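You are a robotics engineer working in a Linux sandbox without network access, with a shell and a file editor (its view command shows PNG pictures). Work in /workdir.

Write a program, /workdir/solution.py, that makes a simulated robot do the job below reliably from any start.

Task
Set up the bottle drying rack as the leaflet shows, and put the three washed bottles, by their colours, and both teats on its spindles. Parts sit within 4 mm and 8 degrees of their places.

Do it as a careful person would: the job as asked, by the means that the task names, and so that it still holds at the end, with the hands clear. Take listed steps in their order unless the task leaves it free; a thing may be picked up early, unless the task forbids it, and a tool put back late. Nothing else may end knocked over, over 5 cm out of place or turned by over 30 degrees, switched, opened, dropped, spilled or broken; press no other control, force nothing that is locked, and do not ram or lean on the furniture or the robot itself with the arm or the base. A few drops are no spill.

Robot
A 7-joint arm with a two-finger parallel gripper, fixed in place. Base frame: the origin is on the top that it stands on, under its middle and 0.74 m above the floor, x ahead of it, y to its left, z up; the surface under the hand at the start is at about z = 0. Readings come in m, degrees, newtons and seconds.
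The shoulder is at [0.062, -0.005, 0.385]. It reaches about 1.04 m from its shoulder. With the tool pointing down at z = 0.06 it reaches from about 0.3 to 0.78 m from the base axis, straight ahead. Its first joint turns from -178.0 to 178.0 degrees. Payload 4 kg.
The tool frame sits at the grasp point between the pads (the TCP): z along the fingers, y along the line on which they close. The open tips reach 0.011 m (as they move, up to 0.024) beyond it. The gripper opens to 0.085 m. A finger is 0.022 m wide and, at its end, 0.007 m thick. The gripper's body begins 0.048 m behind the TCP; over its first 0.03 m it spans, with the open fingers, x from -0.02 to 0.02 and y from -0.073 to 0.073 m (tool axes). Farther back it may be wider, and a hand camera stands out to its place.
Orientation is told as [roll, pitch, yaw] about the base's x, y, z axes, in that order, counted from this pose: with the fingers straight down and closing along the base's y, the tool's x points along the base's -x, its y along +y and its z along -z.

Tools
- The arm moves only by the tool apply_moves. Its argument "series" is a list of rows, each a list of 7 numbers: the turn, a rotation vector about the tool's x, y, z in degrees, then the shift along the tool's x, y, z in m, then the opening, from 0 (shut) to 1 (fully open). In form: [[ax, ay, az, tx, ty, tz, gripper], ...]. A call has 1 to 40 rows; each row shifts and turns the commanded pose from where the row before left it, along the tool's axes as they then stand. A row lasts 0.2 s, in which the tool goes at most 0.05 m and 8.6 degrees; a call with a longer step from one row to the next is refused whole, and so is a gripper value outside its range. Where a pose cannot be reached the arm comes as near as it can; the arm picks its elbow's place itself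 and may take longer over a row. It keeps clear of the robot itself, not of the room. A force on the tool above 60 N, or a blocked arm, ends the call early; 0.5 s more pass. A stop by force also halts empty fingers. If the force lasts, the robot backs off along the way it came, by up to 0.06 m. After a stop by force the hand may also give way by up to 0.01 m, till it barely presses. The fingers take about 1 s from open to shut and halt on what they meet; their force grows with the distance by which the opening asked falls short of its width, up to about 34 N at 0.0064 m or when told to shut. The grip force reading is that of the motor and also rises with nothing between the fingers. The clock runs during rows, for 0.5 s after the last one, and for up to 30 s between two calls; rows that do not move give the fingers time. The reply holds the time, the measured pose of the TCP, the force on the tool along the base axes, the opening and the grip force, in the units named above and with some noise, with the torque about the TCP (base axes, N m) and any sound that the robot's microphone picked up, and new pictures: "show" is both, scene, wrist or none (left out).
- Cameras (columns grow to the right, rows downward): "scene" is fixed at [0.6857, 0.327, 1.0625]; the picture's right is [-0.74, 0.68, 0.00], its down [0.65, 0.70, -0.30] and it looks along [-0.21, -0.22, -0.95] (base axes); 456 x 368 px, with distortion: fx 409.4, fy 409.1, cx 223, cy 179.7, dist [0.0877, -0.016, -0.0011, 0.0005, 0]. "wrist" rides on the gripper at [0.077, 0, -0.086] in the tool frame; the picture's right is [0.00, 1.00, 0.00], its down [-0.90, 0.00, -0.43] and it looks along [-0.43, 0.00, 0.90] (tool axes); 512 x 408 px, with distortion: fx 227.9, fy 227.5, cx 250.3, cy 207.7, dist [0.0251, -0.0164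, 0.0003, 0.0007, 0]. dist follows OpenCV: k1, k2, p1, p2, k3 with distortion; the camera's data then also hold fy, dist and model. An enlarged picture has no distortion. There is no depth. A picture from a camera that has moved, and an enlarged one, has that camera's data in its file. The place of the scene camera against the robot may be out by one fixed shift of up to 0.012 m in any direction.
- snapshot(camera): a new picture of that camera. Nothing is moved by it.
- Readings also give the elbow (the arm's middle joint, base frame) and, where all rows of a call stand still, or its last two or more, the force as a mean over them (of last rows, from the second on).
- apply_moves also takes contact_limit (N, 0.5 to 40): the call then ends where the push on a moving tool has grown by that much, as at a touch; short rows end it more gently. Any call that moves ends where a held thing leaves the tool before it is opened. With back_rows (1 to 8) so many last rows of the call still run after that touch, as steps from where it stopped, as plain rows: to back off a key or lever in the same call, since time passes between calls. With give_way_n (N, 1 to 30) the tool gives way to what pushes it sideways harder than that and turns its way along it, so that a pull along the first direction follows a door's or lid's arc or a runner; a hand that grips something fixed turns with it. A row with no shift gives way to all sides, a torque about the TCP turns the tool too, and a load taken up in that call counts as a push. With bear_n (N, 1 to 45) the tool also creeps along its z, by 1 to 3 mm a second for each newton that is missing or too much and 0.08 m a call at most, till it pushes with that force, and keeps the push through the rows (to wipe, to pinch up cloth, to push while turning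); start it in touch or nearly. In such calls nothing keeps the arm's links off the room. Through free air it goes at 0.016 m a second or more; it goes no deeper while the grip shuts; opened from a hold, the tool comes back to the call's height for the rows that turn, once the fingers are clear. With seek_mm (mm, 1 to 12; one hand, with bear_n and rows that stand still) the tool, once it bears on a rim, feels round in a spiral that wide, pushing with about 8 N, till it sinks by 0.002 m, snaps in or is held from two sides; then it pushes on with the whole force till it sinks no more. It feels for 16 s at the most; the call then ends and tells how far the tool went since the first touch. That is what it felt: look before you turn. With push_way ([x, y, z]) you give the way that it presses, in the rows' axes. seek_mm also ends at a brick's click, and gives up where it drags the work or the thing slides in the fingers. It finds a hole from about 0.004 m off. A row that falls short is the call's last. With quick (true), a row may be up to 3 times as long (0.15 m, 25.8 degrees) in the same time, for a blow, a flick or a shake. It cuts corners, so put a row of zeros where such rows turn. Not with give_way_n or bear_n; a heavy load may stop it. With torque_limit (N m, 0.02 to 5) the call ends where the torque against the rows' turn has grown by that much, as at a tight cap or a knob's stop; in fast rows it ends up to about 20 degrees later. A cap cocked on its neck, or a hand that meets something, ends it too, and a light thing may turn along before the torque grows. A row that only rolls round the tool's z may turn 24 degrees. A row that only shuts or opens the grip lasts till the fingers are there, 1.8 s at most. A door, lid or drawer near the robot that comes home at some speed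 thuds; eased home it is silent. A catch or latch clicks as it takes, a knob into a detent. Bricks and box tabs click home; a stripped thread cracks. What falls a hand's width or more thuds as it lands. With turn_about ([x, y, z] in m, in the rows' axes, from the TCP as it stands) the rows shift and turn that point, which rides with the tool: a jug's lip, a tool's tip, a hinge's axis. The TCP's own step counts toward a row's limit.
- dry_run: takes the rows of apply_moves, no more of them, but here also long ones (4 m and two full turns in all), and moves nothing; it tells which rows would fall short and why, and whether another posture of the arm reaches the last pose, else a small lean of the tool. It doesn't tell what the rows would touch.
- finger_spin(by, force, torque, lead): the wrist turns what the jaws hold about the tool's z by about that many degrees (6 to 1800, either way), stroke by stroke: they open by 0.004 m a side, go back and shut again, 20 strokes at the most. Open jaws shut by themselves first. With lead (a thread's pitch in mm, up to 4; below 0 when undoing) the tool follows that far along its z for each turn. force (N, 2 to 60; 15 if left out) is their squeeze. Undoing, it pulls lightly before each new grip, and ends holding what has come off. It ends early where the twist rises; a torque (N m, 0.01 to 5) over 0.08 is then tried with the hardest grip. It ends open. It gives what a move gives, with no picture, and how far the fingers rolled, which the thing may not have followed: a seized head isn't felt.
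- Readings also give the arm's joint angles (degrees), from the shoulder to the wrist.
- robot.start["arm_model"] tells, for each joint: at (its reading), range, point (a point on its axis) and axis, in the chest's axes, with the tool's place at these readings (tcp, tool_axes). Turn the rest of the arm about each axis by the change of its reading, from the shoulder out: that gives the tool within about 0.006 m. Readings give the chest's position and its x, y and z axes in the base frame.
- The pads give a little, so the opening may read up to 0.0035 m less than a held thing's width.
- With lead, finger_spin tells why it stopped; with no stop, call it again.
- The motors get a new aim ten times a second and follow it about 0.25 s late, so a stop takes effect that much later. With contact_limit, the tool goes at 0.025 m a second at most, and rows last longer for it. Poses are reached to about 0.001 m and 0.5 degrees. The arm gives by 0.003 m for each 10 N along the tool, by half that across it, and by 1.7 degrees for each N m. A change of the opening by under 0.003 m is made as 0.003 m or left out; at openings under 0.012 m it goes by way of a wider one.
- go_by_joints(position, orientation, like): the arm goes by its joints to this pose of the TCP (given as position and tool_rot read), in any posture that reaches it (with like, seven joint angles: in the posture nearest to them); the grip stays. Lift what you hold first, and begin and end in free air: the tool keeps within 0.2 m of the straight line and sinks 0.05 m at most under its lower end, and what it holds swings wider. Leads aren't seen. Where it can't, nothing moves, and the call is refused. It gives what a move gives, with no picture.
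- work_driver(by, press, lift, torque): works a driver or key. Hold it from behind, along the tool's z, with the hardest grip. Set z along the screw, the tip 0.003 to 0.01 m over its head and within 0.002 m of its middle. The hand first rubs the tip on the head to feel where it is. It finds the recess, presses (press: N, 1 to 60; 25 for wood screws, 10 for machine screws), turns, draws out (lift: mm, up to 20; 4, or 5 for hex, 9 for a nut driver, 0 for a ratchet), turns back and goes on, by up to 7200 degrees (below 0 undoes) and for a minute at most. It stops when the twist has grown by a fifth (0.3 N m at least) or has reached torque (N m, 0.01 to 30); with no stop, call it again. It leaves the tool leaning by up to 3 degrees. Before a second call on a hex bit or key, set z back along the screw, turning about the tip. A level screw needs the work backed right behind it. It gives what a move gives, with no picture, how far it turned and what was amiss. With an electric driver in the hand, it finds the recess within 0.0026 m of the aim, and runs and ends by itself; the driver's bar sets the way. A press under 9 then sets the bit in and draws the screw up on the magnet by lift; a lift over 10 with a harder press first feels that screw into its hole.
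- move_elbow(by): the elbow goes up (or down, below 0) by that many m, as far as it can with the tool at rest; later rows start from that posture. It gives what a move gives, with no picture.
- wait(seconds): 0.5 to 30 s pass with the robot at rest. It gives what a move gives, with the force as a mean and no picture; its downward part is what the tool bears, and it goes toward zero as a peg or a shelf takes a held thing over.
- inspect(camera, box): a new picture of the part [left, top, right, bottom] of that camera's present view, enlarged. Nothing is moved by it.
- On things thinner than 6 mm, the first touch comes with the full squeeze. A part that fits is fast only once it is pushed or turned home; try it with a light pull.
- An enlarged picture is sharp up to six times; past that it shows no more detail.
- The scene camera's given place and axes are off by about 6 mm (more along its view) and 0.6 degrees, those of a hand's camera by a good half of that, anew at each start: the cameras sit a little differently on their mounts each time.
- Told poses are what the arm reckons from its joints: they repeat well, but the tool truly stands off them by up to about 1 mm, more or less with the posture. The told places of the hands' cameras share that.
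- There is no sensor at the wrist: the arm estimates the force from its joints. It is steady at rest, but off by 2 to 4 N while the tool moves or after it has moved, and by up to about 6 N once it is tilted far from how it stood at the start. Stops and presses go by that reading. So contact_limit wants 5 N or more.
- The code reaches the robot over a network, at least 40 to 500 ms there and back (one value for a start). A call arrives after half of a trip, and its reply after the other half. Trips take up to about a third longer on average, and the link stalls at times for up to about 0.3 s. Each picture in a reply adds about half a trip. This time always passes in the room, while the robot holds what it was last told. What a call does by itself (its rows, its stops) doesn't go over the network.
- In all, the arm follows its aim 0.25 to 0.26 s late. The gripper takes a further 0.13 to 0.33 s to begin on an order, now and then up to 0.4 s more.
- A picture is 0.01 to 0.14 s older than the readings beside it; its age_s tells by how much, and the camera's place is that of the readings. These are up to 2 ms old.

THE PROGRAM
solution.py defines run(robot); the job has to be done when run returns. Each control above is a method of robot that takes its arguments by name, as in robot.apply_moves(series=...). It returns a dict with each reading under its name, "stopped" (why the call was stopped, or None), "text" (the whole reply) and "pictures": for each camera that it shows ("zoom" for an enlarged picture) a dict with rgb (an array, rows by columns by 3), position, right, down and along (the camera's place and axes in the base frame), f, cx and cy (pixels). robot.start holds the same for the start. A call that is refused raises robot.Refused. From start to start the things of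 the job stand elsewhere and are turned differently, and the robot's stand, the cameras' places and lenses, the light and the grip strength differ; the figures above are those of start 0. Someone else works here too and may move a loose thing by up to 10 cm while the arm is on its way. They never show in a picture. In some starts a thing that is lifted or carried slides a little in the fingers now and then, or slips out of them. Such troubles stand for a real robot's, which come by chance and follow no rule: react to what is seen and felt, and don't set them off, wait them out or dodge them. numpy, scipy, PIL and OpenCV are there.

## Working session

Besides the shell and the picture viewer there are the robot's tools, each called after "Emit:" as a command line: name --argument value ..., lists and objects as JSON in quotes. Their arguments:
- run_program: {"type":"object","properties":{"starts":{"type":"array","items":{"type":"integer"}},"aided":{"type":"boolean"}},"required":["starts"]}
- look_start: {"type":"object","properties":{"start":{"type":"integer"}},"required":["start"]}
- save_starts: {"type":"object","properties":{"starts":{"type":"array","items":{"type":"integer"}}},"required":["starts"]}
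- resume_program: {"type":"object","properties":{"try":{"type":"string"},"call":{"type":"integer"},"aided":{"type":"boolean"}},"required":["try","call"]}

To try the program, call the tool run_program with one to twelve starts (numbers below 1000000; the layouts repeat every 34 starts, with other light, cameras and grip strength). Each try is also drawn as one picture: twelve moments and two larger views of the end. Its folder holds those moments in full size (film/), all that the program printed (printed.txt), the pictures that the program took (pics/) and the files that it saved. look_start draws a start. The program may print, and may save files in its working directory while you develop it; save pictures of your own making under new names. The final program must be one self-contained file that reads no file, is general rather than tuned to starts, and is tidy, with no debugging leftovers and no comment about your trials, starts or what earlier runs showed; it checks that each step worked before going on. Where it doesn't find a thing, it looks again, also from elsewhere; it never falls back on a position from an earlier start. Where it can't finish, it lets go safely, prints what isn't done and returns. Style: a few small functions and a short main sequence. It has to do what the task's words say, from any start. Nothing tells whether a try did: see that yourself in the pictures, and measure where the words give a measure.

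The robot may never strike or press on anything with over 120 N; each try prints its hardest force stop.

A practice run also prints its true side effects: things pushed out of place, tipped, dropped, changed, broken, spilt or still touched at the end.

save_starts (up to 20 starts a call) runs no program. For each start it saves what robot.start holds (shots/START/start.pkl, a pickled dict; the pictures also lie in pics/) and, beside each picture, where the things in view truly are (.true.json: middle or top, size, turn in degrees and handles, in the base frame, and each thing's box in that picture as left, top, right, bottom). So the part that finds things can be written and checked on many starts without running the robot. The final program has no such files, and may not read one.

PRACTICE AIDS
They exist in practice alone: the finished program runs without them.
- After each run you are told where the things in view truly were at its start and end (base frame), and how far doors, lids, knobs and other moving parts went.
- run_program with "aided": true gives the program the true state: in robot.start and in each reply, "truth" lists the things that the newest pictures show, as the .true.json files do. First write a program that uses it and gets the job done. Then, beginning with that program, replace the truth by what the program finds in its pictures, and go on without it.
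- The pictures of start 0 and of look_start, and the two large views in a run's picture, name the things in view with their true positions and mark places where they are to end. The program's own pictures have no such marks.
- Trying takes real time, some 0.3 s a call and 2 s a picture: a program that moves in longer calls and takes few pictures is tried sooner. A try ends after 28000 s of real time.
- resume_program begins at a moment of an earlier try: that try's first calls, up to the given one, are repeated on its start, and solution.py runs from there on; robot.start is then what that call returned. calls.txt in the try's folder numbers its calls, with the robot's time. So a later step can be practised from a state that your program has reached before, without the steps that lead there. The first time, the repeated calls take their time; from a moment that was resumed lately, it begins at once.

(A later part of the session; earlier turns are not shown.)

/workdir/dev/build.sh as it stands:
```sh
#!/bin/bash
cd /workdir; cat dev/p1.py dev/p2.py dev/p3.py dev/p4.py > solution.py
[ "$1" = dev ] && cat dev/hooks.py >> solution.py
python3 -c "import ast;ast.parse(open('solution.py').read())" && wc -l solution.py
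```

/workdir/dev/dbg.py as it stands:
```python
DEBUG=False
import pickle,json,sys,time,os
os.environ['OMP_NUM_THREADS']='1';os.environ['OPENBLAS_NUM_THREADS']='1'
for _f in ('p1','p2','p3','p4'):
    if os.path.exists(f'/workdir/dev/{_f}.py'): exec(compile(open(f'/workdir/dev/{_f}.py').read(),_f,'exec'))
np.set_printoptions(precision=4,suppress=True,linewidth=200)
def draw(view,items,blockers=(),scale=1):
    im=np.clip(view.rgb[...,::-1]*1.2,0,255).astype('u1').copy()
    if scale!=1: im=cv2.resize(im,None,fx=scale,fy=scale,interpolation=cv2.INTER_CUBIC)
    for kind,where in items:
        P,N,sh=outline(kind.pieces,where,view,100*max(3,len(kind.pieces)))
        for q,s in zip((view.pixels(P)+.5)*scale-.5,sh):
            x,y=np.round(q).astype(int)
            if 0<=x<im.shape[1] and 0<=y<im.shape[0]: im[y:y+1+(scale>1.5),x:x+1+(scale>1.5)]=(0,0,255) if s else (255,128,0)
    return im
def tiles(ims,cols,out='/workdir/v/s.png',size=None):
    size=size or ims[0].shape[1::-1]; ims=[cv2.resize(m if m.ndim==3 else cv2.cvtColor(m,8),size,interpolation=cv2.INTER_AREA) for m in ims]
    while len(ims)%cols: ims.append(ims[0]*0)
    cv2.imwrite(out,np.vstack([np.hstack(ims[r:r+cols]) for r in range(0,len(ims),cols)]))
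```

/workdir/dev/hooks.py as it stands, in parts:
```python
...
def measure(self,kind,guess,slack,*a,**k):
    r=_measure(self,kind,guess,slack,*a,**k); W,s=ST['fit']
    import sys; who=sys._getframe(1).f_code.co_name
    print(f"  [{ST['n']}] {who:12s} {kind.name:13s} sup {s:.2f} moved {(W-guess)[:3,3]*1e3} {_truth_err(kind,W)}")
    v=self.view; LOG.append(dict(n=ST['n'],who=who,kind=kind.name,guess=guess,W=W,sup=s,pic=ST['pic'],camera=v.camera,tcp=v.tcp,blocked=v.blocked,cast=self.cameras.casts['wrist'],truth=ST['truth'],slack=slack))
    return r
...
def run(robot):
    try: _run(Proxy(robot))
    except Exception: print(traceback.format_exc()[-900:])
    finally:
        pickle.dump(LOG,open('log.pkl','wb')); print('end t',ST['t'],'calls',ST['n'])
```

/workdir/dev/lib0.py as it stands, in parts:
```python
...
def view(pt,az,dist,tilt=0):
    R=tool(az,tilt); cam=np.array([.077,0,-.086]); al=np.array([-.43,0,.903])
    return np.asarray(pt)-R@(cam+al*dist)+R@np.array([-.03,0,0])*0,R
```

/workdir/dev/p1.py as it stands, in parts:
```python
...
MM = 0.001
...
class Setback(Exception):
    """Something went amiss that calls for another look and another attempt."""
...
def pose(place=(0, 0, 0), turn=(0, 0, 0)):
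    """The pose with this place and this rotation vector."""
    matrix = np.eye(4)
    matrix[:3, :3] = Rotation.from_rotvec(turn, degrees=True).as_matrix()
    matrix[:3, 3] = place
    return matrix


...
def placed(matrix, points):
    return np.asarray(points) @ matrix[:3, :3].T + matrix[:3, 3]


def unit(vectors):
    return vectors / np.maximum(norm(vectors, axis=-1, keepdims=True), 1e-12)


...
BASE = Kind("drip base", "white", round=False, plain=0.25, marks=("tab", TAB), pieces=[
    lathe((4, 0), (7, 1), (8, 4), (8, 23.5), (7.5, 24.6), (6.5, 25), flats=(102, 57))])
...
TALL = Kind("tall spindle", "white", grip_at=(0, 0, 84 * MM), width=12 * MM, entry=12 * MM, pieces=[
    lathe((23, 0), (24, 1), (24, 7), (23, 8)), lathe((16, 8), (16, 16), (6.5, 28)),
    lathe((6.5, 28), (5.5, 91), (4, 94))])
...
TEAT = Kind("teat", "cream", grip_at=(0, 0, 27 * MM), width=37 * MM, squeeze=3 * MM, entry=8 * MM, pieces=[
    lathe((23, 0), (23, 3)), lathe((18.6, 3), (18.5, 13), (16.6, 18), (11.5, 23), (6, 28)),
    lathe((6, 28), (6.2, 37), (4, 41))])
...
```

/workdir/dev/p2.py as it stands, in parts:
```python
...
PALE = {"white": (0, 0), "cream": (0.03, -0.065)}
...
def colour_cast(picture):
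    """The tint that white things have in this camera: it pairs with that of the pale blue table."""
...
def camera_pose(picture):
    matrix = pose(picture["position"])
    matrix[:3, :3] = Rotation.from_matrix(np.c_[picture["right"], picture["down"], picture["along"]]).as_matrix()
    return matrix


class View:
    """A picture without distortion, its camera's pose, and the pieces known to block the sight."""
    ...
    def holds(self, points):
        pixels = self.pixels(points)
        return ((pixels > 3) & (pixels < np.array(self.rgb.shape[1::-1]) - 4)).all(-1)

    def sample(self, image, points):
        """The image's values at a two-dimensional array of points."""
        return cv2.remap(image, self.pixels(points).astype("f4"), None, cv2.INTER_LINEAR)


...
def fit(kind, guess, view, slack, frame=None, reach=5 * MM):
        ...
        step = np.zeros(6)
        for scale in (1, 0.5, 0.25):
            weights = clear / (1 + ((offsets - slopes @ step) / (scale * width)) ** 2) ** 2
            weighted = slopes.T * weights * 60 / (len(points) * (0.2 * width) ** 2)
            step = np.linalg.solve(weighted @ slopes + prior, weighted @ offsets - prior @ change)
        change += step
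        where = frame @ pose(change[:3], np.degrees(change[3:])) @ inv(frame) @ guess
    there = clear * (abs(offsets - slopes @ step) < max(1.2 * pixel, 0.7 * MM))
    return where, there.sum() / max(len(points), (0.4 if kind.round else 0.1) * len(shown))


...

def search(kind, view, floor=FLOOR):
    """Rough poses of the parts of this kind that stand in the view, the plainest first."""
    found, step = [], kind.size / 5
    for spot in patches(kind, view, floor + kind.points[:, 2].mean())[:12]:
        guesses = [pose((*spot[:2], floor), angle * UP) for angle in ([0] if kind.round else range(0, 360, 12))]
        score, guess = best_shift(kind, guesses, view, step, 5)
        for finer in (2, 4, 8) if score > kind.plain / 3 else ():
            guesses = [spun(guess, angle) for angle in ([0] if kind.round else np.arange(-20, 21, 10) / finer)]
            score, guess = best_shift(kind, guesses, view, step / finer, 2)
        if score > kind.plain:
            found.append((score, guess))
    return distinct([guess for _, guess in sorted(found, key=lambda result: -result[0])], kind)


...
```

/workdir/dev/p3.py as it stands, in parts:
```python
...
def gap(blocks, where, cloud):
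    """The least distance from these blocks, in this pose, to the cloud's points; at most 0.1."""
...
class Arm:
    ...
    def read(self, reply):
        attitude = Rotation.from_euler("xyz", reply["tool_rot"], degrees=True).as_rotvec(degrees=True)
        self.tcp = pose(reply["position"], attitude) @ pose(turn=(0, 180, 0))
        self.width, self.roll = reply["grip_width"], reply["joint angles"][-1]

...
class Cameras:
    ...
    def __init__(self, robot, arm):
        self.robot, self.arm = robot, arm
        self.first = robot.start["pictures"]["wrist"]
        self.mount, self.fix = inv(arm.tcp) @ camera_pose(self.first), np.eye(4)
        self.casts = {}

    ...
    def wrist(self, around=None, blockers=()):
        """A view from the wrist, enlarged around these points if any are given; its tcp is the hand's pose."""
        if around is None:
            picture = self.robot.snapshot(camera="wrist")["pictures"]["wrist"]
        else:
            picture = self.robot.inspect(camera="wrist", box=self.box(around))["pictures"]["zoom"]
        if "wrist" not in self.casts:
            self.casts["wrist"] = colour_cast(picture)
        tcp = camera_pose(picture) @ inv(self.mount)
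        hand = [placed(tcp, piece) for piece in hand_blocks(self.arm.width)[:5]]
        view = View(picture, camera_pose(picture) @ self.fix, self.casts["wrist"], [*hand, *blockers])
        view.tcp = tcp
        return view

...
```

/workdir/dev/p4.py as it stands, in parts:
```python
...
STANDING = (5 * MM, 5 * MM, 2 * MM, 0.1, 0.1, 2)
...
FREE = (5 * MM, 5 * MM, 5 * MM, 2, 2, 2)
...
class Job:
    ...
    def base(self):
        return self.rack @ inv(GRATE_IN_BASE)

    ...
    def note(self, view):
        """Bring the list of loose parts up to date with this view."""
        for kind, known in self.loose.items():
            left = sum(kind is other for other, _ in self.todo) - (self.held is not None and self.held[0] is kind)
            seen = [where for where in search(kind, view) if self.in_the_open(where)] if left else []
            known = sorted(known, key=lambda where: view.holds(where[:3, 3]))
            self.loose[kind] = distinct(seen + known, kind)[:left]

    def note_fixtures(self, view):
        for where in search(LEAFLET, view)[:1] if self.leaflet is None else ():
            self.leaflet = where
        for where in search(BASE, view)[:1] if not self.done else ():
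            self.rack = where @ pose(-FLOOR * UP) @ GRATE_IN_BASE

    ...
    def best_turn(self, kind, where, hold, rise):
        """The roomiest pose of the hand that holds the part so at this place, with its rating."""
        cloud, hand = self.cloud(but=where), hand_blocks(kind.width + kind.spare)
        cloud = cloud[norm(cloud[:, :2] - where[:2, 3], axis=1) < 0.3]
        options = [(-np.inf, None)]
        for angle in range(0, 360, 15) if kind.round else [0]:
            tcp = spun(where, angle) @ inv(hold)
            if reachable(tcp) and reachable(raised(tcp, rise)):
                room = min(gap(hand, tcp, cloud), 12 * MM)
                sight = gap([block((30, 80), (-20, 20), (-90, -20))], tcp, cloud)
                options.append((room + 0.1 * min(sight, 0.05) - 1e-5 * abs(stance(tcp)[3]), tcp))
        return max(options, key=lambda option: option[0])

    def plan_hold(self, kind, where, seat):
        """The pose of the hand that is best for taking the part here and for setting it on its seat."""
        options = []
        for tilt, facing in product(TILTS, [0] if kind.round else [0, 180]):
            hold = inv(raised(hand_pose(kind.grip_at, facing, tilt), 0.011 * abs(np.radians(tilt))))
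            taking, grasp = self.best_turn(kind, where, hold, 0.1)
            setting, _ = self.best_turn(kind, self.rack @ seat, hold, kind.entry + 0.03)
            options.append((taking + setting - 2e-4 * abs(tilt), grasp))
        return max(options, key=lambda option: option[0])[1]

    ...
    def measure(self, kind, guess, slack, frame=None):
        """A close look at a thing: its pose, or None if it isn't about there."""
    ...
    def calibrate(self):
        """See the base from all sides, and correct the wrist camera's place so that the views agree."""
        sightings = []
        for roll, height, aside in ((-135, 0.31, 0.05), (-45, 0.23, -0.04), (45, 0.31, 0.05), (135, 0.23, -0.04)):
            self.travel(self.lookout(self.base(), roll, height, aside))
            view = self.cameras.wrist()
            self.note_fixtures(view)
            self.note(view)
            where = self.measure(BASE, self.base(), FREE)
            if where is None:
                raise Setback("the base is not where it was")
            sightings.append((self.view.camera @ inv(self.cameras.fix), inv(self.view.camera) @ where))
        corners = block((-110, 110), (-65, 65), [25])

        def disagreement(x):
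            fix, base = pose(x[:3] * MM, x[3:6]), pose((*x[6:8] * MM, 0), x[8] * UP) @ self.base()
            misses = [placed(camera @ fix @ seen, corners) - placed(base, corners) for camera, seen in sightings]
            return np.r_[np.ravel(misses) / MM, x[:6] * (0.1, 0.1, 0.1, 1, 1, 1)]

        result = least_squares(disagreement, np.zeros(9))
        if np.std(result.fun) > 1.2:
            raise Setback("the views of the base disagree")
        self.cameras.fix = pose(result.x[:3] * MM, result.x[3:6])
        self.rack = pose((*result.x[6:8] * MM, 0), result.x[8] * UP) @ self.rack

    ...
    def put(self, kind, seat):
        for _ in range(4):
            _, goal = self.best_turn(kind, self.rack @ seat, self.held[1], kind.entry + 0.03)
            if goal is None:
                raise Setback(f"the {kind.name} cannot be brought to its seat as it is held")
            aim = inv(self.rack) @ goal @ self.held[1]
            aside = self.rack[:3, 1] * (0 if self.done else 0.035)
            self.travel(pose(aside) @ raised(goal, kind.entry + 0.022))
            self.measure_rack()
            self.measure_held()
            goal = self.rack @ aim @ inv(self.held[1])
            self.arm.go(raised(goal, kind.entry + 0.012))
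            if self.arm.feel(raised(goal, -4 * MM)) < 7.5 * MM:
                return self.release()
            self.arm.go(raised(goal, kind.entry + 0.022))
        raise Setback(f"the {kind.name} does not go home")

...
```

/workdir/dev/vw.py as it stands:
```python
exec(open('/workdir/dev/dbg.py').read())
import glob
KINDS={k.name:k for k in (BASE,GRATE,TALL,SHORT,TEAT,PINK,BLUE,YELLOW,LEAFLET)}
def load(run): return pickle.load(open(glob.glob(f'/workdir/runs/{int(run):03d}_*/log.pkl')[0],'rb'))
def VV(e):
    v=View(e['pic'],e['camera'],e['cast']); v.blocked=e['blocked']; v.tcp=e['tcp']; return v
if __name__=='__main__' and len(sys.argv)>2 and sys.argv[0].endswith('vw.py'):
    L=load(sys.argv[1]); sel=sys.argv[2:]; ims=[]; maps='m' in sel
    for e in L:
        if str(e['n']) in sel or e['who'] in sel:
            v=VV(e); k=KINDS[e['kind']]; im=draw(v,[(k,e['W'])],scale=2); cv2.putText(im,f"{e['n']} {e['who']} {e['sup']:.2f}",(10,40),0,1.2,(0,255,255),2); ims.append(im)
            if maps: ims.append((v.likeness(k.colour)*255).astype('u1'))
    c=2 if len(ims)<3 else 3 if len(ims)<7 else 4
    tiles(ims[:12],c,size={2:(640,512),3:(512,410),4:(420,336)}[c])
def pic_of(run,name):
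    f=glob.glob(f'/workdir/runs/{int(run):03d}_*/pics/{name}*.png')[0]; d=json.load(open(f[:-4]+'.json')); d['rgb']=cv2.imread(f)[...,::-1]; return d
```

View /workdir/v/s.png

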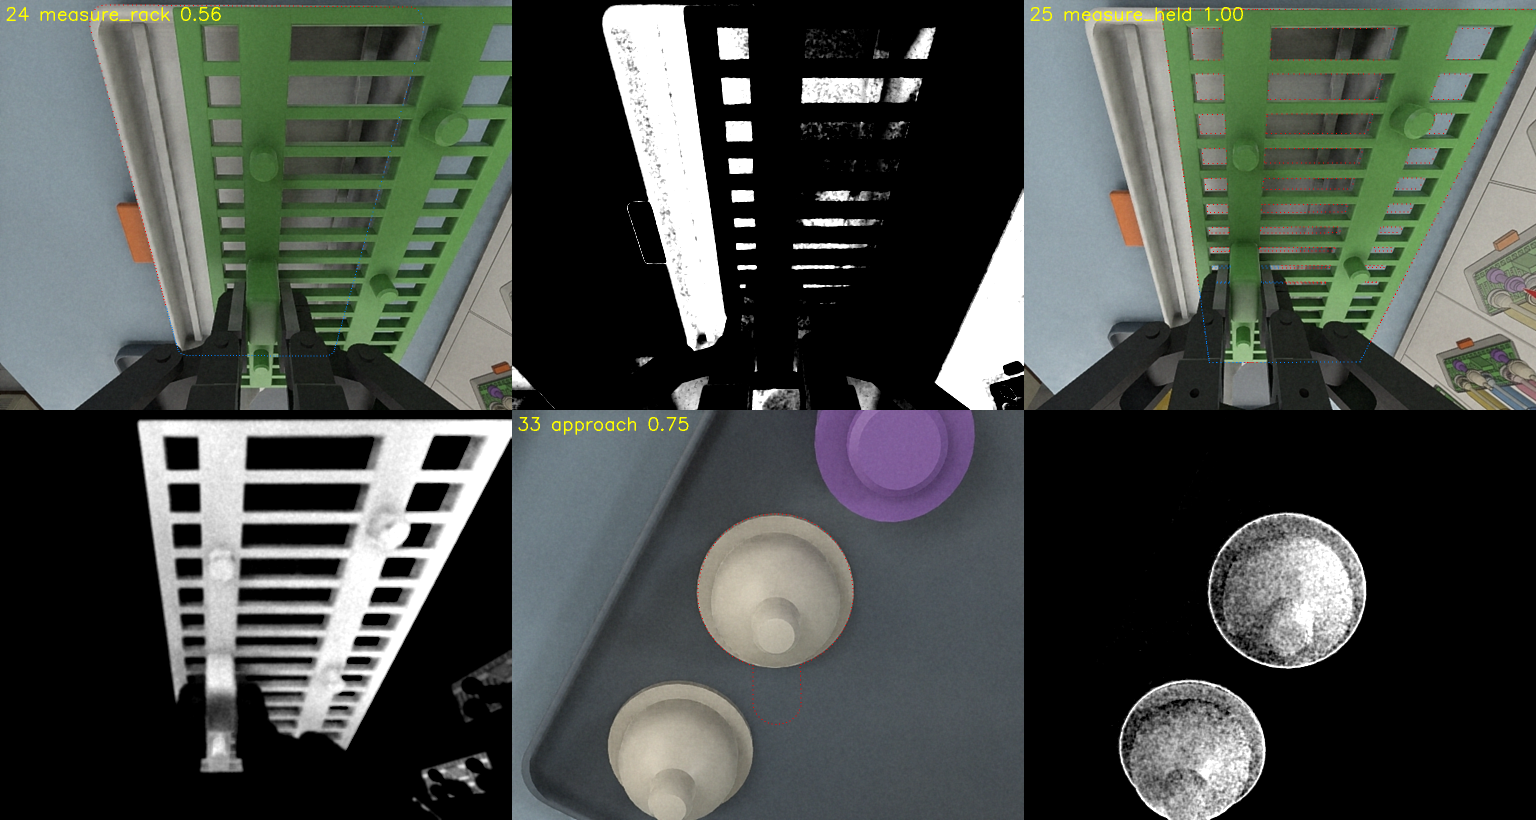

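```bash
cd /workdir && python3 - <<'E'
q=open('dev/p2.py').read()
q=q.replace('''        if score > kind.plain:
''','''        if score > kind.plain and rightly_pale(kind, guess, view):
''')
q=q.replace('''def search(''','''def rightly_pale(kind, where, view):
    """Whether a white or cream part has its own tint rather than the other."""
    if kind.colour not in PALE:
        return True
    tint = np.median(view.sample(view.tint, placed(where, kind.cloud)[None])[0], axis=0)
    return min(PALE, key=lambda colour: norm(tint - PALE[colour])) == kind.colour


def search(''')
open('dev/p2.py','w').write(q)
q=open('dev/p4.py').read()
q=q.replace('''                room = min(gap(hand, tcp, cloud), 12 * MM)
''','''                room = -0.012 * np.exp(-gap(hand, tcp, cloud) / (4 * MM))
''').replace('2e-4 * abs(tilt)','4e-4 * abs(tilt)')
q=q.replace('''            aside = self.rack[:3, 1] * (0 if self.done else 0.035)
''','''            aside = np.zeros(3) if self.done else 0.035 * self.rack[:3, 1] + 0.025 * unit(goal[:3, 0] * (1, 1, 0))
''')
open('dev/p4.py','w').write(q)
h=open('dev/hooks.py').read()
h=h.replace("LOG=[];","_print=print; _F=open('dev.txt','w')\ndef print(*a):\n    s=' '.join(map(str,a)); _F.write(s+'\\n'); _F.flush()\n    if not s.startswith(('  [','==','calib')): _print(f\"[{ST['n']}]\",s)\nLOG=[];")
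h=h.replace("traceback.format_exc()[-900:]","traceback.format_exc()[-400:]")
open('dev/hooks.py','w').write(h)
E
python3 dev/t6.py scene | grep "tall\|teat"; dev/build.sh dev
```

```text
tall spindle 0.07s miss [26, 30] false [0, 0, 0, 1, 1, 1, 1, 2, 2, 3, 3, 3, 4, 4, 5, 6, 6, 7, 8, 8, 9, 10, 10, 12, 12, 14, 15, 16, 17, 18, 19, 19, 19, 20, 20, 20, 21, 22, 25, 25, 26, 26, 26, 27, 27, 28, 29, 29, 29, 30, 30, 31, 31, 32, 32] err 0.027
teat 0.07s miss [] false [3, 12] err 0.025
882 solution.py
```

Emit:
run_program --starts '[4]' --aided true

```text
start 4: the program ran to its end; ended at 74 s after 39 calls; force stops 0; side effects: none; picture: runs/011_start4/film.png
truly, at the start (base frame, m): white drip base middle [0.407, -0.258, 0.013], turned 0.0 degrees; green rack grate middle [0.089, -0.26, 0.022], turned 90.0 degrees; tall white spindle middle [0.584, -0.336, 0.051], turned 0.0 degrees; tall white spindle middle [0.584, -0.26, 0.051], turned 0.0 degrees; tall white spindle middle [0.584, -0.184, 0.051], turned 0.0 degrees; short purple spindle middle [0.205, -0.346, 0.028], turned 0.0 degrees; short purple spindle middle [0.205, -0.292, 0.028], turned 0.0 degrees; washed pink bottle middle [0.775, -0.376, 0.054], turned 114.0 degrees; washed blue bottle middle [0.677, -0.184, 0.058], turned 0.0 degrees; washed yellow bottle middle [0.677, -0.336, 0.058], turned 0.0 degrees; washed silicone teat middle [0.205, -0.236, 0.025], turned 0.0 degrees; washed silicone teat middle [0.205, -0.176, 0.025], turned 0.0 degrees; grate tray middle [0.133, -0.26, 0.007], turned 0.0 degrees
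truly, at the end (base frame, m): white drip base middle [0.407, -0.258, 0.013], turned 0.0 degrees; green rack grate middle [0.407, -0.249, 0.031], turned 0.0 degrees; tall white spindle middle [0.584, -0.336, 0.051], turned 0.0 degrees; tall white spindle middle [0.584, -0.26, 0.051], turned 0.0 degrees; tall white spindle middle [0.584, -0.184, 0.051], turned 0.0 degrees; short purple spindle middle [0.205, -0.346, 0.028], turned 0.0 degrees; short purple spindle middle [0.205, -0.292, 0.028], turned 0.0 degrees; washed pink bottle middle [0.775, -0.376, 0.054], turned 114.0 degrees; washed blue bottle middle [0.677, -0.184, 0.058], turned 0.0 degrees; washed yellow bottle middle [0.677, -0.336, 0.058], turned 0.0 degrees; washed silicone teat middle [0.205, -0.236, 0.025], turned 0.0 degrees; washed silicone teat middle [0.205, -0.176, 0.025], turned 0.0 degrees; grate tray middle [0.133, -0.26, 0.007], turned 0.0 degrees; bottle rack leaflet middle [0.465, 0.014, 0.133], turned 7.0 degrees; washed bottle tray middle [0.632, -0.26, 0.007], turned 0.0 degrees
[39] Setback: the fingers did not close on the tall spindle
[39] 't']} call {ST['n']}"); return _mount(self,step)
                                                                   ~~~~~~^^^^^^^^^^^
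  File "solution.py", line 800, in mount
    self.pick(kind, seat)
    ~~~~~~~~~^^^^^^^^^^^^
  File "solution.py", line 761, in pick
    raise Setback(f"the fingers did not close on the {kind.name}")
<run_path>.Setback: the fingers did not close on the tall spindle

[39] end t 74.2 calls 39
```

```bash
cd /workdir; cat runs/011*/dev.txt | tail -n +14 | cut -c1-150
```

```text
  [28] grip 28.4 0.1
  [30] sits         grate         sup 0.95 moved [ 0.7 -1.1 -0.9] err [ 1.9  0.4 -0.8] lean 0.4/0 yaw -0.0
== tall spindle t=55.5 call 30
  [33] approach     tall spindle  sup 0.76 moved [ -3.4   0.9 -13.5] err [-379.9   26.4  -15.5] lean 0.0/0
  [36] pick         tall spindle  sup 0.65 moved [-1.5 -1.7  3.4] err [-381.4   24.7  -12.2] lean 0.1/0
  [38] feel left [ 0.3 -0.3  1.2] F [0.7, -1.0, 0.3] stop False stance [-58.8 275.1  75.8  29.2  -0.1  -0. ] j7 -39.9
  [39] grip 0.0 19.3
Setback: the fingers did not close on the tall spindle
't']} call {ST['n']}"); return _mount(self,step)
                                                                   ~~~~~~^^^^^^^^^^^
  File "solution.py", line 800, in mount
    self.pick(kind, seat)
    ~~~~~~~~~^^^^^^^^^^^^
  File "solution.py", line 761, in pick
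    raise Setback(f"the fingers did not close on the {kind.name}")
<run_path>.Setback: the fingers did not close on the tall spindle

end t 74.2 calls 39
```

```bash
cd /workdir && python3 - <<'E'
exec(open('/workdir/dev/vw.py').read())
L=load(11); cast=L[0]['cast']; print(cast)
for f in sorted(glob.glob('runs/011*/pics/*wrist.png'))[1:]:
    p=pic_of(11,f.split('/')[-1][:-4]); v=View(p,camera_pose(p)@inv(camera_pose(L[-1]['pic']))@L[-1]['camera'],cast); out=f[-13:-10]+str(colour_cast(p))
    for k,q in ((BASE,(.407,-.248,0)),(TALL,(.584,-.26,.004)),(TEAT,(.205,-.236,.004)),(TEAT,(.205,-.176,.004))):
        P=placed(pose(q),k.cloud)
        if v.holds(P).all(): out+=f" {k.name[:4]} {np.median(v.sample(v.tint,P[None])[0],0).round(3)}"
    print(out,[W[:2,3].round(2).tolist() for W in search(TALL,v)])
E
```

```text
[ 0.0125 -0.0425]
003[ 0.0125 -0.0425] drip [-0.007  0.012] tall [-0.014  0.017] [[0.59, -0.26], [0.59, -0.18], [0.27, -0.08], [0.26, -0.04]]
007[ 0.0075 -0.0375] drip [-0.005  0.007] tall [-0.014  0.018] teat [ 0.024 -0.057] [[0.59, -0.18], [0.59, -0.26]]
012[ 0.0075 -0.0375] drip [-0.006  0.008] teat [ 0.03  -0.057] teat [-0.017  0.022] []
016[ 0.0075 -0.0375] drip [-0.005  0.008] teat [ 0.029 -0.068] [[0.59, -0.34], [0.59, -0.26]]
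020[ 0.0075 -0.0375] teat [ 0.004 -0.041] teat [-0.014 -0.056] [[0.21, -0.23]]
042[ 0.0125 -0.0475] teat [ 0.018 -0.042] teat [ 0.015 -0.045] [[0.29, -0.08]]
```

```bash
cd /workdir && python3 - <<'E'
q=open('dev/p2.py').read()
a=q.index('def rightly_pale'); b=q.index('def search(')
q=q[:a]+'''def tint_over(kind, where, view):
    points = placed(where, kind.cloud)
    return np.median(view.sample(view.tint, points[None])[0], axis=0)


def rightly_pale(kind, where, view):
    """Whether a white or cream part has its own tint rather than the other."""
    creamy = tint_over(kind, where, view) @ unit(np.array(PALE["cream"])) > 0.026
    return kind.colour not in PALE or creamy == (kind.colour == "cream")


'''+q[b:]
open('dev/p2.py','w').write(q)
q=open('dev/p3.py').read()
q=q.replace('self.casts = {}','self.cast = None').replace('''        if "wrist" not in self.casts:
            self.casts["wrist"] = colour_cast(picture)''','''        if self.cast is None:
            self.cast = colour_cast(picture)''').replace('self.casts["wrist"]','self.cast')
open('dev/p3.py','w').write(q)
q=open('dev/p4.py').read()
q=q.replace('''            view = self.cameras.wrist()
            self.note_fixtures(view)
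            self.note(view)
            where = self.measure(BASE, self.base(), FREE)
            if where is None:
                raise Setback("the base is not where it was")
''','''            view = self.cameras.wrist()
            self.note_fixtures(view)
            where = self.measure(BASE, self.base(), FREE)
            if where is None:
                raise Setback("the base is not where it was")
            self.cameras.cast += tint_over(BASE, where, self.view)
            if sightings:
                self.note(view)
''')
q=q.replace('''                return where
        return None''','''                return where if slack is not STANDING or rightly_pale(kind, where, view) else None
        return None''')
open('dev/p4.py','w').write(q)
h=open('dev/hooks.py').read().replace("self.cameras.casts['wrist']","self.cameras.cast.copy()"); open('dev/hooks.py','w').write(h)
E
dev/build.sh dev
```

```text
887 solution.py
```

Emit:
run_program --starts '[4]' --aided true

```text
start 4: the program ran to its end; ended at 260 s after 156 calls; force stops 0; side effects: rack bottle1 is still touched; picture: runs/012_start4/film.png
truly, at the start (base frame, m): white drip base middle [0.407, -0.258, 0.013], turned 0.0 degrees; green rack grate middle [0.089, -0.26, 0.022], turned 90.0 degrees; tall white spindle middle [0.584, -0.336, 0.051], turned 0.0 degrees; tall white spindle middle [0.584, -0.26, 0.051], turned 0.0 degrees; tall white spindle middle [0.584, -0.184, 0.051], turned 0.0 degrees; short purple spindle middle [0.205, -0.346, 0.028], turned 0.0 degrees; short purple spindle middle [0.205, -0.292, 0.028], turned 0.0 degrees; washed pink bottle middle [0.775, -0.376, 0.054], turned 114.0 degrees; washed blue bottle middle [0.677, -0.184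, 0.058], turned 0.0 degrees; washed yellow bottle middle [0.677, -0.336, 0.058], turned 0.0 degrees; washed silicone teat middle [0.205, -0.236, 0.025], turned 0.0 degrees; washed silicone teat middle [0.205, -0.176, 0.025], turned 0.0 degrees; grate tray middle [0.133, -0.26, 0.007], turned 0.0 degrees
truly, at the end (base frame, m): white drip base middle [0.407, -0.258, 0.013], turned 0.0 degrees; green rack grate middle [0.408, -0.247, 0.031], turned 0.0 degrees; tall white spindle middle [0.334, -0.22, 0.068], turned 59.0 degrees; tall white spindle middle [0.408, -0.22, 0.068], turned 76.0 degrees; tall white spindle middle [0.482, -0.219, 0.068], turned 62.0 degrees; short purple spindle middle [0.47, -0.279, 0.045], turned 15.0 degrees; short purple spindle middle [0.346, -0.28, 0.045], turned -44.0 degrees; washed pink bottle middle [0.336, -0.218, 0.083], turned 144.0 degrees; washed blue bottle middle [0.411, -0.22, 0.193], turned -15.0 degrees; washed yellow bottle middle [0.677, -0.336, 0.058], turned 0.0 degrees; washed silicone teat middle [0.205, -0.236, 0.025], turned 0.0 degrees; washed silicone teat middle [0.205, -0.176, 0.025], turned 0.0 degrees; bottle rack leaflet middle [0.465, 0.014, 0.133], turned 7.0 degrees; washed bottle tray middle [0.632, -0.26, 0.007], turned 0.0 degrees; grate tray middle [0.133, -0.26, 0.007], turned 0.0 degrees
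[156] Setback: the blue bottle is not in the fingers as it was
[156]                   ~~~~~~^^^^^^^^^^^
  File "solution.py", line 806, in mount
    self.put(kind, seat)
    ~~~~~~~~^^^^^^^^^^^^
  File "solution.py", line 781, in put
    self.measure_held()
    ~~~~~~~~~~~~~~~~~^^
  File "solution.py", line 724, in measure_held
    raise Setback(f"the {kind.name} is not in the fingers as it was")
<run_path>.Setback: the blue bottle is not in the fingers as it was

[156] end t 258.6 calls 156
```

```bash
cd /workdir; cat runs/012*/dev.txt | tail -n +16 | grep -v approach | cut -c1-125
```

```text
== tall spindle t=55.6 call 30
  [36] pick         tall spindle  sup 0.88 moved [-0.2 -0.  -0. ] err [ 0.7 -0.1 -0.5] lean 0.3/0
  [38] feel left [-0.5 -0.4 -0. ] F [0.7, -2.0, 1.0] stop False stance [-32.6 622.8  87.5 -71.4   0.2   0. ] j7 -83.0
  [39] grip 11.6 26.1
  [41] measure_rack grate         sup 0.91 moved [-0.3 -0.8 -0.5] err [ 1.1 -0.5 -0.4] lean 0.0/0 yaw 0.2
  [42] measure_held tall spindle  sup 0.82 moved [ 0.8 -0.8  0.9] err [-0.  -1.7  0.1] lean 2.4/0
  [44] feel left [-0.2  0.   5.3] F [-1.8, 0.2, 3.3] stop True stance [-38.4 352.  100.2  -6.6  -2.1  -0.9] j7 -52.6
  [45] grip 26.4 0.0
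  [47] sits         tall spindle  sup 0.79 moved [ 0.6  1.1 -0.2] err [ 0.7  0.1 -0.6] lean 0.2/0
== tall spindle t=83.9 call 47
  [51] grip 26.4 0.0
  [53] pick         tall spindle  sup 0.89 moved [-0.2  0.2  0.1] err [ 0.9 -0.2 -0.4] lean 0.4/0
  [55] feel left [ 0.7  1.  -0.2] F [0.5, 0.7, 0.6] stop False stance [-26.3 585.6  87.6 -79.2   0.2   0. ] j7 -92.0
  [56] grip 11.6 25.6
  [58] measure_rack grate         sup 0.88 moved [ 0.8  0.9 -0.4] err [ 1.   0.3 -0.8] lean 0.1/0 yaw -0.1
  [59] measure_held tall spindle  sup 0.84 moved [1.2 0.4 0.6] err [ 0.5 -1.4  0.1] lean 1.9/0
  [61] feel left [-0.1  0.1  5.9] F [-0.4, -1.0, 0.2] stop True stance [-31.9 410.   99.1   1.8  -1.6  -1.1] j7 -40.8
  [62] grip 26.4 0.0
  [64] sits         tall spindle  sup 0.86 moved [-0.3  0.9  0.6] err [ 0.8  0.2 -0.3] lean 0.2/0
== tall spindle t=110.5 call 64
  [68] grip 26.4 0.0
  [70] pick         tall spindle  sup 0.94 moved [ 0.2  0.3 -0.1] err [ 1.2 -0.  -0.4] lean 0.3/0
  [72] feel left [ 0.6 -0.4 -0.3] F [-0.3, -0.6, 0.9] stop False stance [-19.3 556.3  87.6 -72.3   0.2   0.1] j7 -88.2
  [73] grip 11.9 26.0
  [75] measure_rack grate         sup 0.94 moved [-0.4  1.1 -0.2] err [ 0.6  0.4 -1. ] lean 0.1/0 yaw 0.0
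  [76] measure_held tall spindle  sup 0.86 moved [ 0.4 -0.2 -0. ] err [ 0.7 -0.6 -0.2] lean 0.6/1
  [78] feel left [ 0.4 -0.8  4.7] F [-0.4, -1.4, 1.8] stop True stance [-27.4 475.2  99.9  -3.    0.1  -0.7] j7 -36.4
  [81] sits         tall spindle  sup 0.87 moved [0.3 0.3 0.8] err [ 1.  -0.5 -0. ] lean 0.2/0
== short spindle t=137.2 call 81
  [85] grip 52.8 0.1
  [87] pick         short spindle sup 1.00 moved [-0.5  0.1 -0.6] err [ 0.1 -0.4 -0.4] lean 0.2/0
  [89] feel left [ 0.6 -0.7 -0. ] F [-0.2, -0.7, -0.5] stop False stance [-63.6 326.4  46.6 -11.6  -0.1  -0.2] j7 -49.6
  [90] grip 36.8 25.8
  [92] measure_rack grate         sup 0.89 moved [ 0.2 -0.   0.2] err [ 0.8  0.4 -0.8] lean 0.1/0 yaw -0.0
  [93] measure_held short spindle sup 0.98 moved [-0.6  0.5 -0.2] err [ 0.7  0.8 -0.5] lean 0.6/0
  [95] feel left [-0.4 -0.2 14.2] F [-0.3, 0.4, 0.1] stop True stance [-44.4 401.6  59.4 -75.7  -0.3  -0.2] j7 -87.0
  [98] measure_rack grate         sup 0.90 moved [-0.  -0.6  0.1] err [ 0.7 -0.2 -0.8] lean 0.1/0 yaw 0.3
  [99] measure_held short spindle sup 0.99 moved [0.7 0.1 0.1] err [ 0.5  0.5 -0.6] lean 0.3/0
  [101] feel left [-0.  -0.1 14.5] F [-2.0, -0.9, 0.6] stop True stance [-44.4 402.4  59.5 -75.3  -0.3  -0.2] j7 -86.3
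  [104] measure_rack grate         sup 0.89 moved [ 0.1 -0.2 -0. ] err [ 0.8  0.6 -0.8] lean 0.1/0 yaw 0.4
  [105] measure_held short spindle sup 0.98 moved [ 0.4  0.3 -0.1] err [ 0.8  0.7 -0.7] lean 0.2/0
  [107] feel left [-0.2  0.4  4.4] F [0.4, 0.0, 1.7] stop True stance [-44.4 402.6  59.5 -75.3  -0.2  -0.3] j7 -84.8
  [108] grip 52.5 0.1
  [110] sits         short spindle sup 0.98 moved [ 1.5  3.  -0.4] err [ 1.7  1.7 -1.4] lean 4.1/0
== short spindle t=178.3 call 110
  [114] grip 52.5 0.1
  [116] pick         short spindle sup 0.99 moved [-0.3 -0.  -0.5] err [ 0.3 -0.6 -0.3] lean 0.2/0
  [118] feel left [-0.5  1.  -1.2] F [-0.8, -0.9, 0.6] stop False stance [-67.2 375.8  46.7   7.3  -0.1  -0.2] j7 -27.7
  [119] grip 37.7 26.0
  [121] measure_rack grate         sup 0.84 moved [-0.  -0.1 -0.3] err [ 0.8 -0.5 -1.1] lean 0.2/0 yaw 0.4
  [122] measure_held short spindle sup 0.97 moved [-0.1  0.4  0.5] err [ 0.4  0.4 -0.3] lean 0.4/0
  [124] feel left [-0.5 -0.5  4.7] F [-2.1, -1.2, 1.0] stop True stance [-34.2 497.   58.4 -10.6  -0.3   0. ] j7 -37.7
  [125] grip 51.9 0.0
  [127] sits         short spindle sup 0.98 moved [-2.1  2.4 -0.2] err [ 0.3  1.  -1.1] lean 4.4/0
== pink bottle t=205.9 call 127
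  [131] grip 66.1 0.1
  [133] pick         pink bottle   sup 1.00 moved [0.1 0.  0.1] err [ 0.6 -0.4 -1. ] lean 0.2/0
  [135] feel left [-0.5 -0.   0.1] F [-0.4, -0.8, 0.4] stop False stance [-27.7 808.4  94.   -1.2  -0.1 -26.2] j7 -20.2
  [136] grip 51.6 25.8
  [138] measure_rack grate         sup 0.82 moved [1.  0.  1.2] err [ 1.8 -0.5  0.1] lean 0.2/0 yaw 0.4
  [139] measure_held pink bottle   sup 0.99 moved [-1.4 -1.7  0.7] err [ 0.  -1.2 -1. ] lean 1.4/0
  [141] feel left [-0.  -1.1  3.6] F [-2.8, 0.8, 4.9] stop False stance [-38.6 352.3 119.5  38.6   0.9 -27.2] j7 19.8
  [142] grip 66.4 0.1
  [144] sits         pink bottle   sup 1.00 moved [ 0.9 -0.2 -1.1] err [ 0.7 -2.3 -1.2] lean 1.0/0
== blue bottle t=238.3 call 144
  [148] grip 66.4 0.1
  [150] pick         blue bottle   sup 0.80 moved [ 0.1 -0.5  1.3] err [-1.1  0.  -2.2] lean 0.1/0
  [152] feel left [ 0.4  0.3 -0.5] F [1.6, -0.7, 0.6] stop False stance [-16.6 642.7  91.8   1.3  -0.1  -0. ] j7 -15.9
  [153] grip 50.5 25.5
  [155] measure_rack grate         sup 0.84 moved [ 0.3  1.1 -0.3] err [ 2.1  0.6 -0.2] lean 0.2/0 yaw 0.2
  [156] measure_held blue bottle   sup 0.43 moved [1.4 0.5 1. ] err [-1.6  1.7 -1.5] lean 1.8/0
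Setback: the blue bottle is not in the fingers as it was
                  ~~~~~~^^^^^^^^^^^
  File "solution.py", line 806, in mount
    self.put(kind, seat)
    ~~~~~~~~^^^^^^^^^^^^
  File "solution.py", line 781, in put
    self.measure_held()
    ~~~~~~~~~~~~~~~~~^^
  File "solution.py", line 724, in measure_held
    raise Setback(f"the {kind.name} is not in the fingers as it was")
<run_path>.Setback: the blue bottle is not in the fingers as it was

end t 258.6 calls 156
```

```bash
cd /workdir && python3 dev/vw.py 12 42 93 139 150 156 144 m
```

```text
(no output)
```

View /workdir/v/s.png

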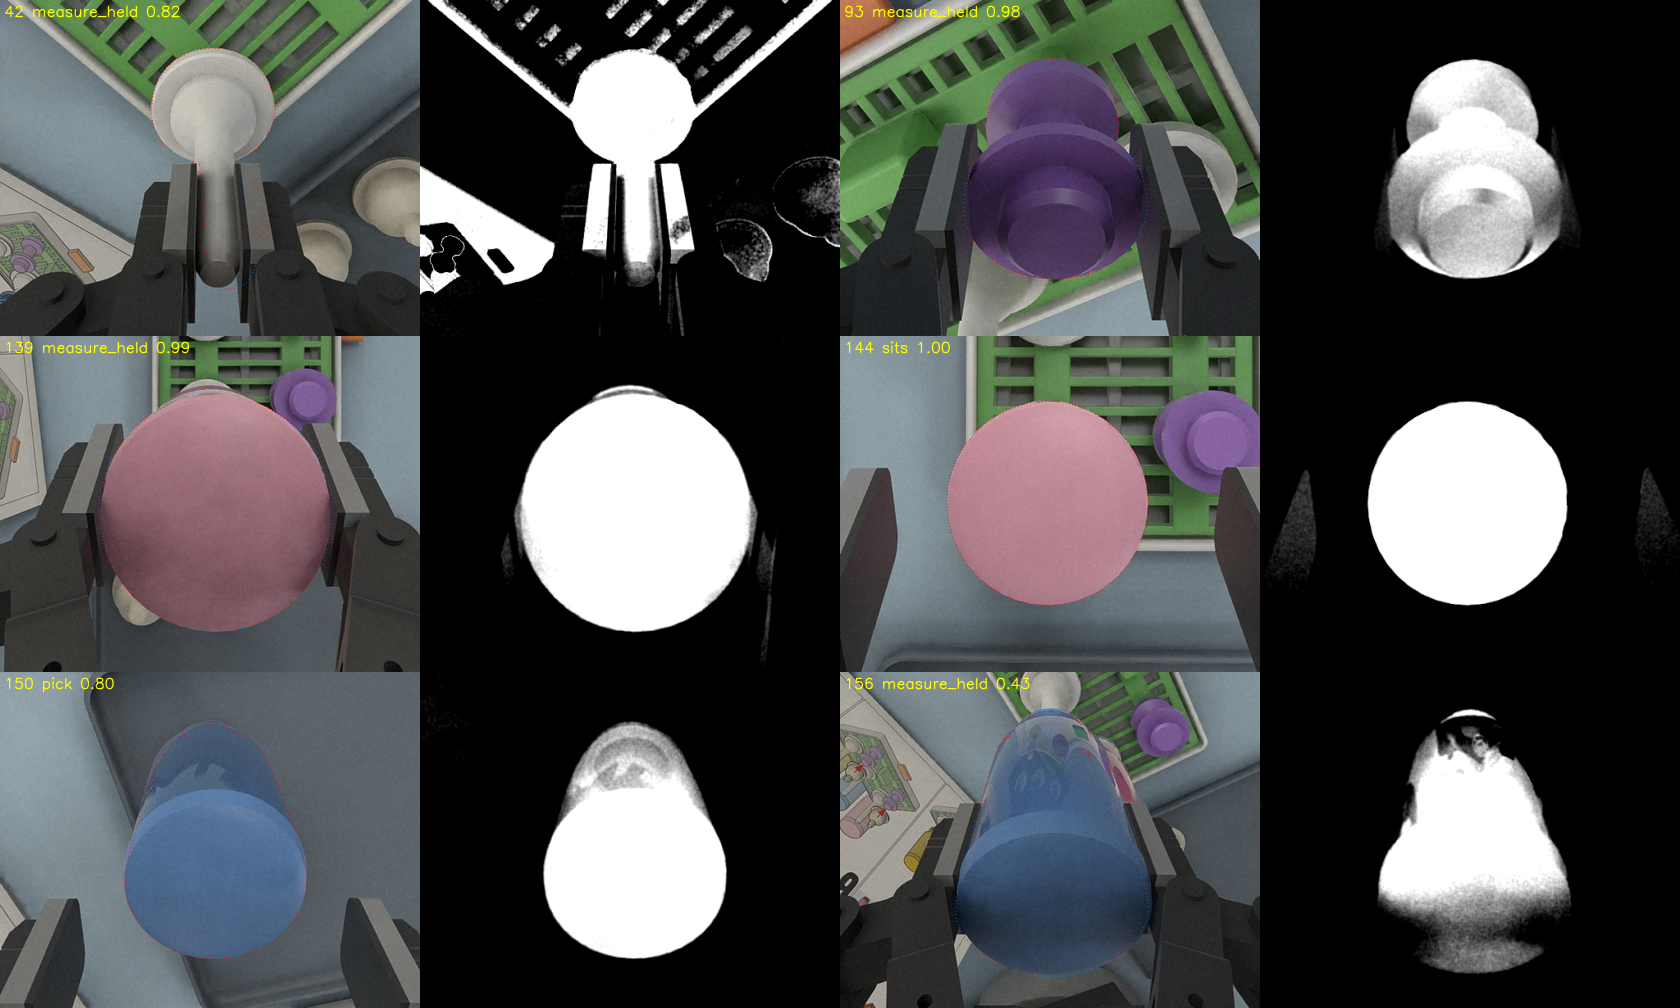

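```bash
cd /workdir && python3 - <<'E'
exec(open('/workdir/dev/vw.py').read())
L=load(12); ims=[]
for e in L:
    if e['who']=='measure_held':
        k=KINDS[e['kind']]; H=inv(e['tcp'])@e['W']; G=inv(e['tcp'])@e['guess']
        print(e['n'],k.name,'grip pt',(placed(H,k.grip_at)*1e3).round(1),'axis',np.degrees(H[:2,2]).round(1),' prior',(placed(G,k.grip_at)*1e3).round(1),np.degrees(G[:2,2]).round(1))
    if e['n'] in (150,156,42):
        v=VV(e); n=norm(v.tint,axis=2); ims+=[(np.clip(n/.6,0,1)*255).astype('u1')]
        if e['n']==42: ims[-1]=draw(v,[(TALL,e['W'])],scale=2)
tiles(ims,3,size=(640,512))
E
```

```text
25 grate grip pt [0.  0.9 0.8] axis [-0.1  0.1]  prior [-0.  -0.   0.4] [-0.1 -0.1]
42 tall spindle grip pt [ 1.   3.8 -0.2] axis [0.9 2.1]  prior [-0.6  0.7  0.7] [0.6 0. ]
59 tall spindle grip pt [ 2.8  3.1 -0.9] axis [1.1 1.6]  prior [ 1.3  1.5 -0.4] [ 0.7 -0.2]
76 tall spindle grip pt [ 1.   0.9 -0.2] axis [0.6 0. ]  prior [ 0.1  0.8 -0.2] [ 0.3 -0.1]
93 short spindle grip pt [-0.8  1.   0.3] axis [0.2 0.3]  prior [-0.5  0.1  0.1] [0.4 0.2]
99 short spindle grip pt [-0.9  1.   0.4] axis [0.2 0.3]  prior [-0.4  1.5  0.5] [0.2 0.4]
105 short spindle grip pt [-0.9  1.   0.4] axis [0.2 0.3]  prior [-0.3  1.2  0.3] [0.3 0.4]
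122 short spindle grip pt [ 0.5  1.1 -0.8] axis [-0.2  0.4]  prior [ 1.   1.2 -0.3] [-0.   0.3]
139 pink bottle grip pt [-2.1  1.3  4.1] axis [26.  -0.8]  prior [-2.7  1.1  4.5] [25.   0.2]
156 blue bottle grip pt [-2.4  0.2 -0.4] axis [-1.5 -0.1]  prior [-0.6  1.2  0.5] [ 0.2 -0.2]
```

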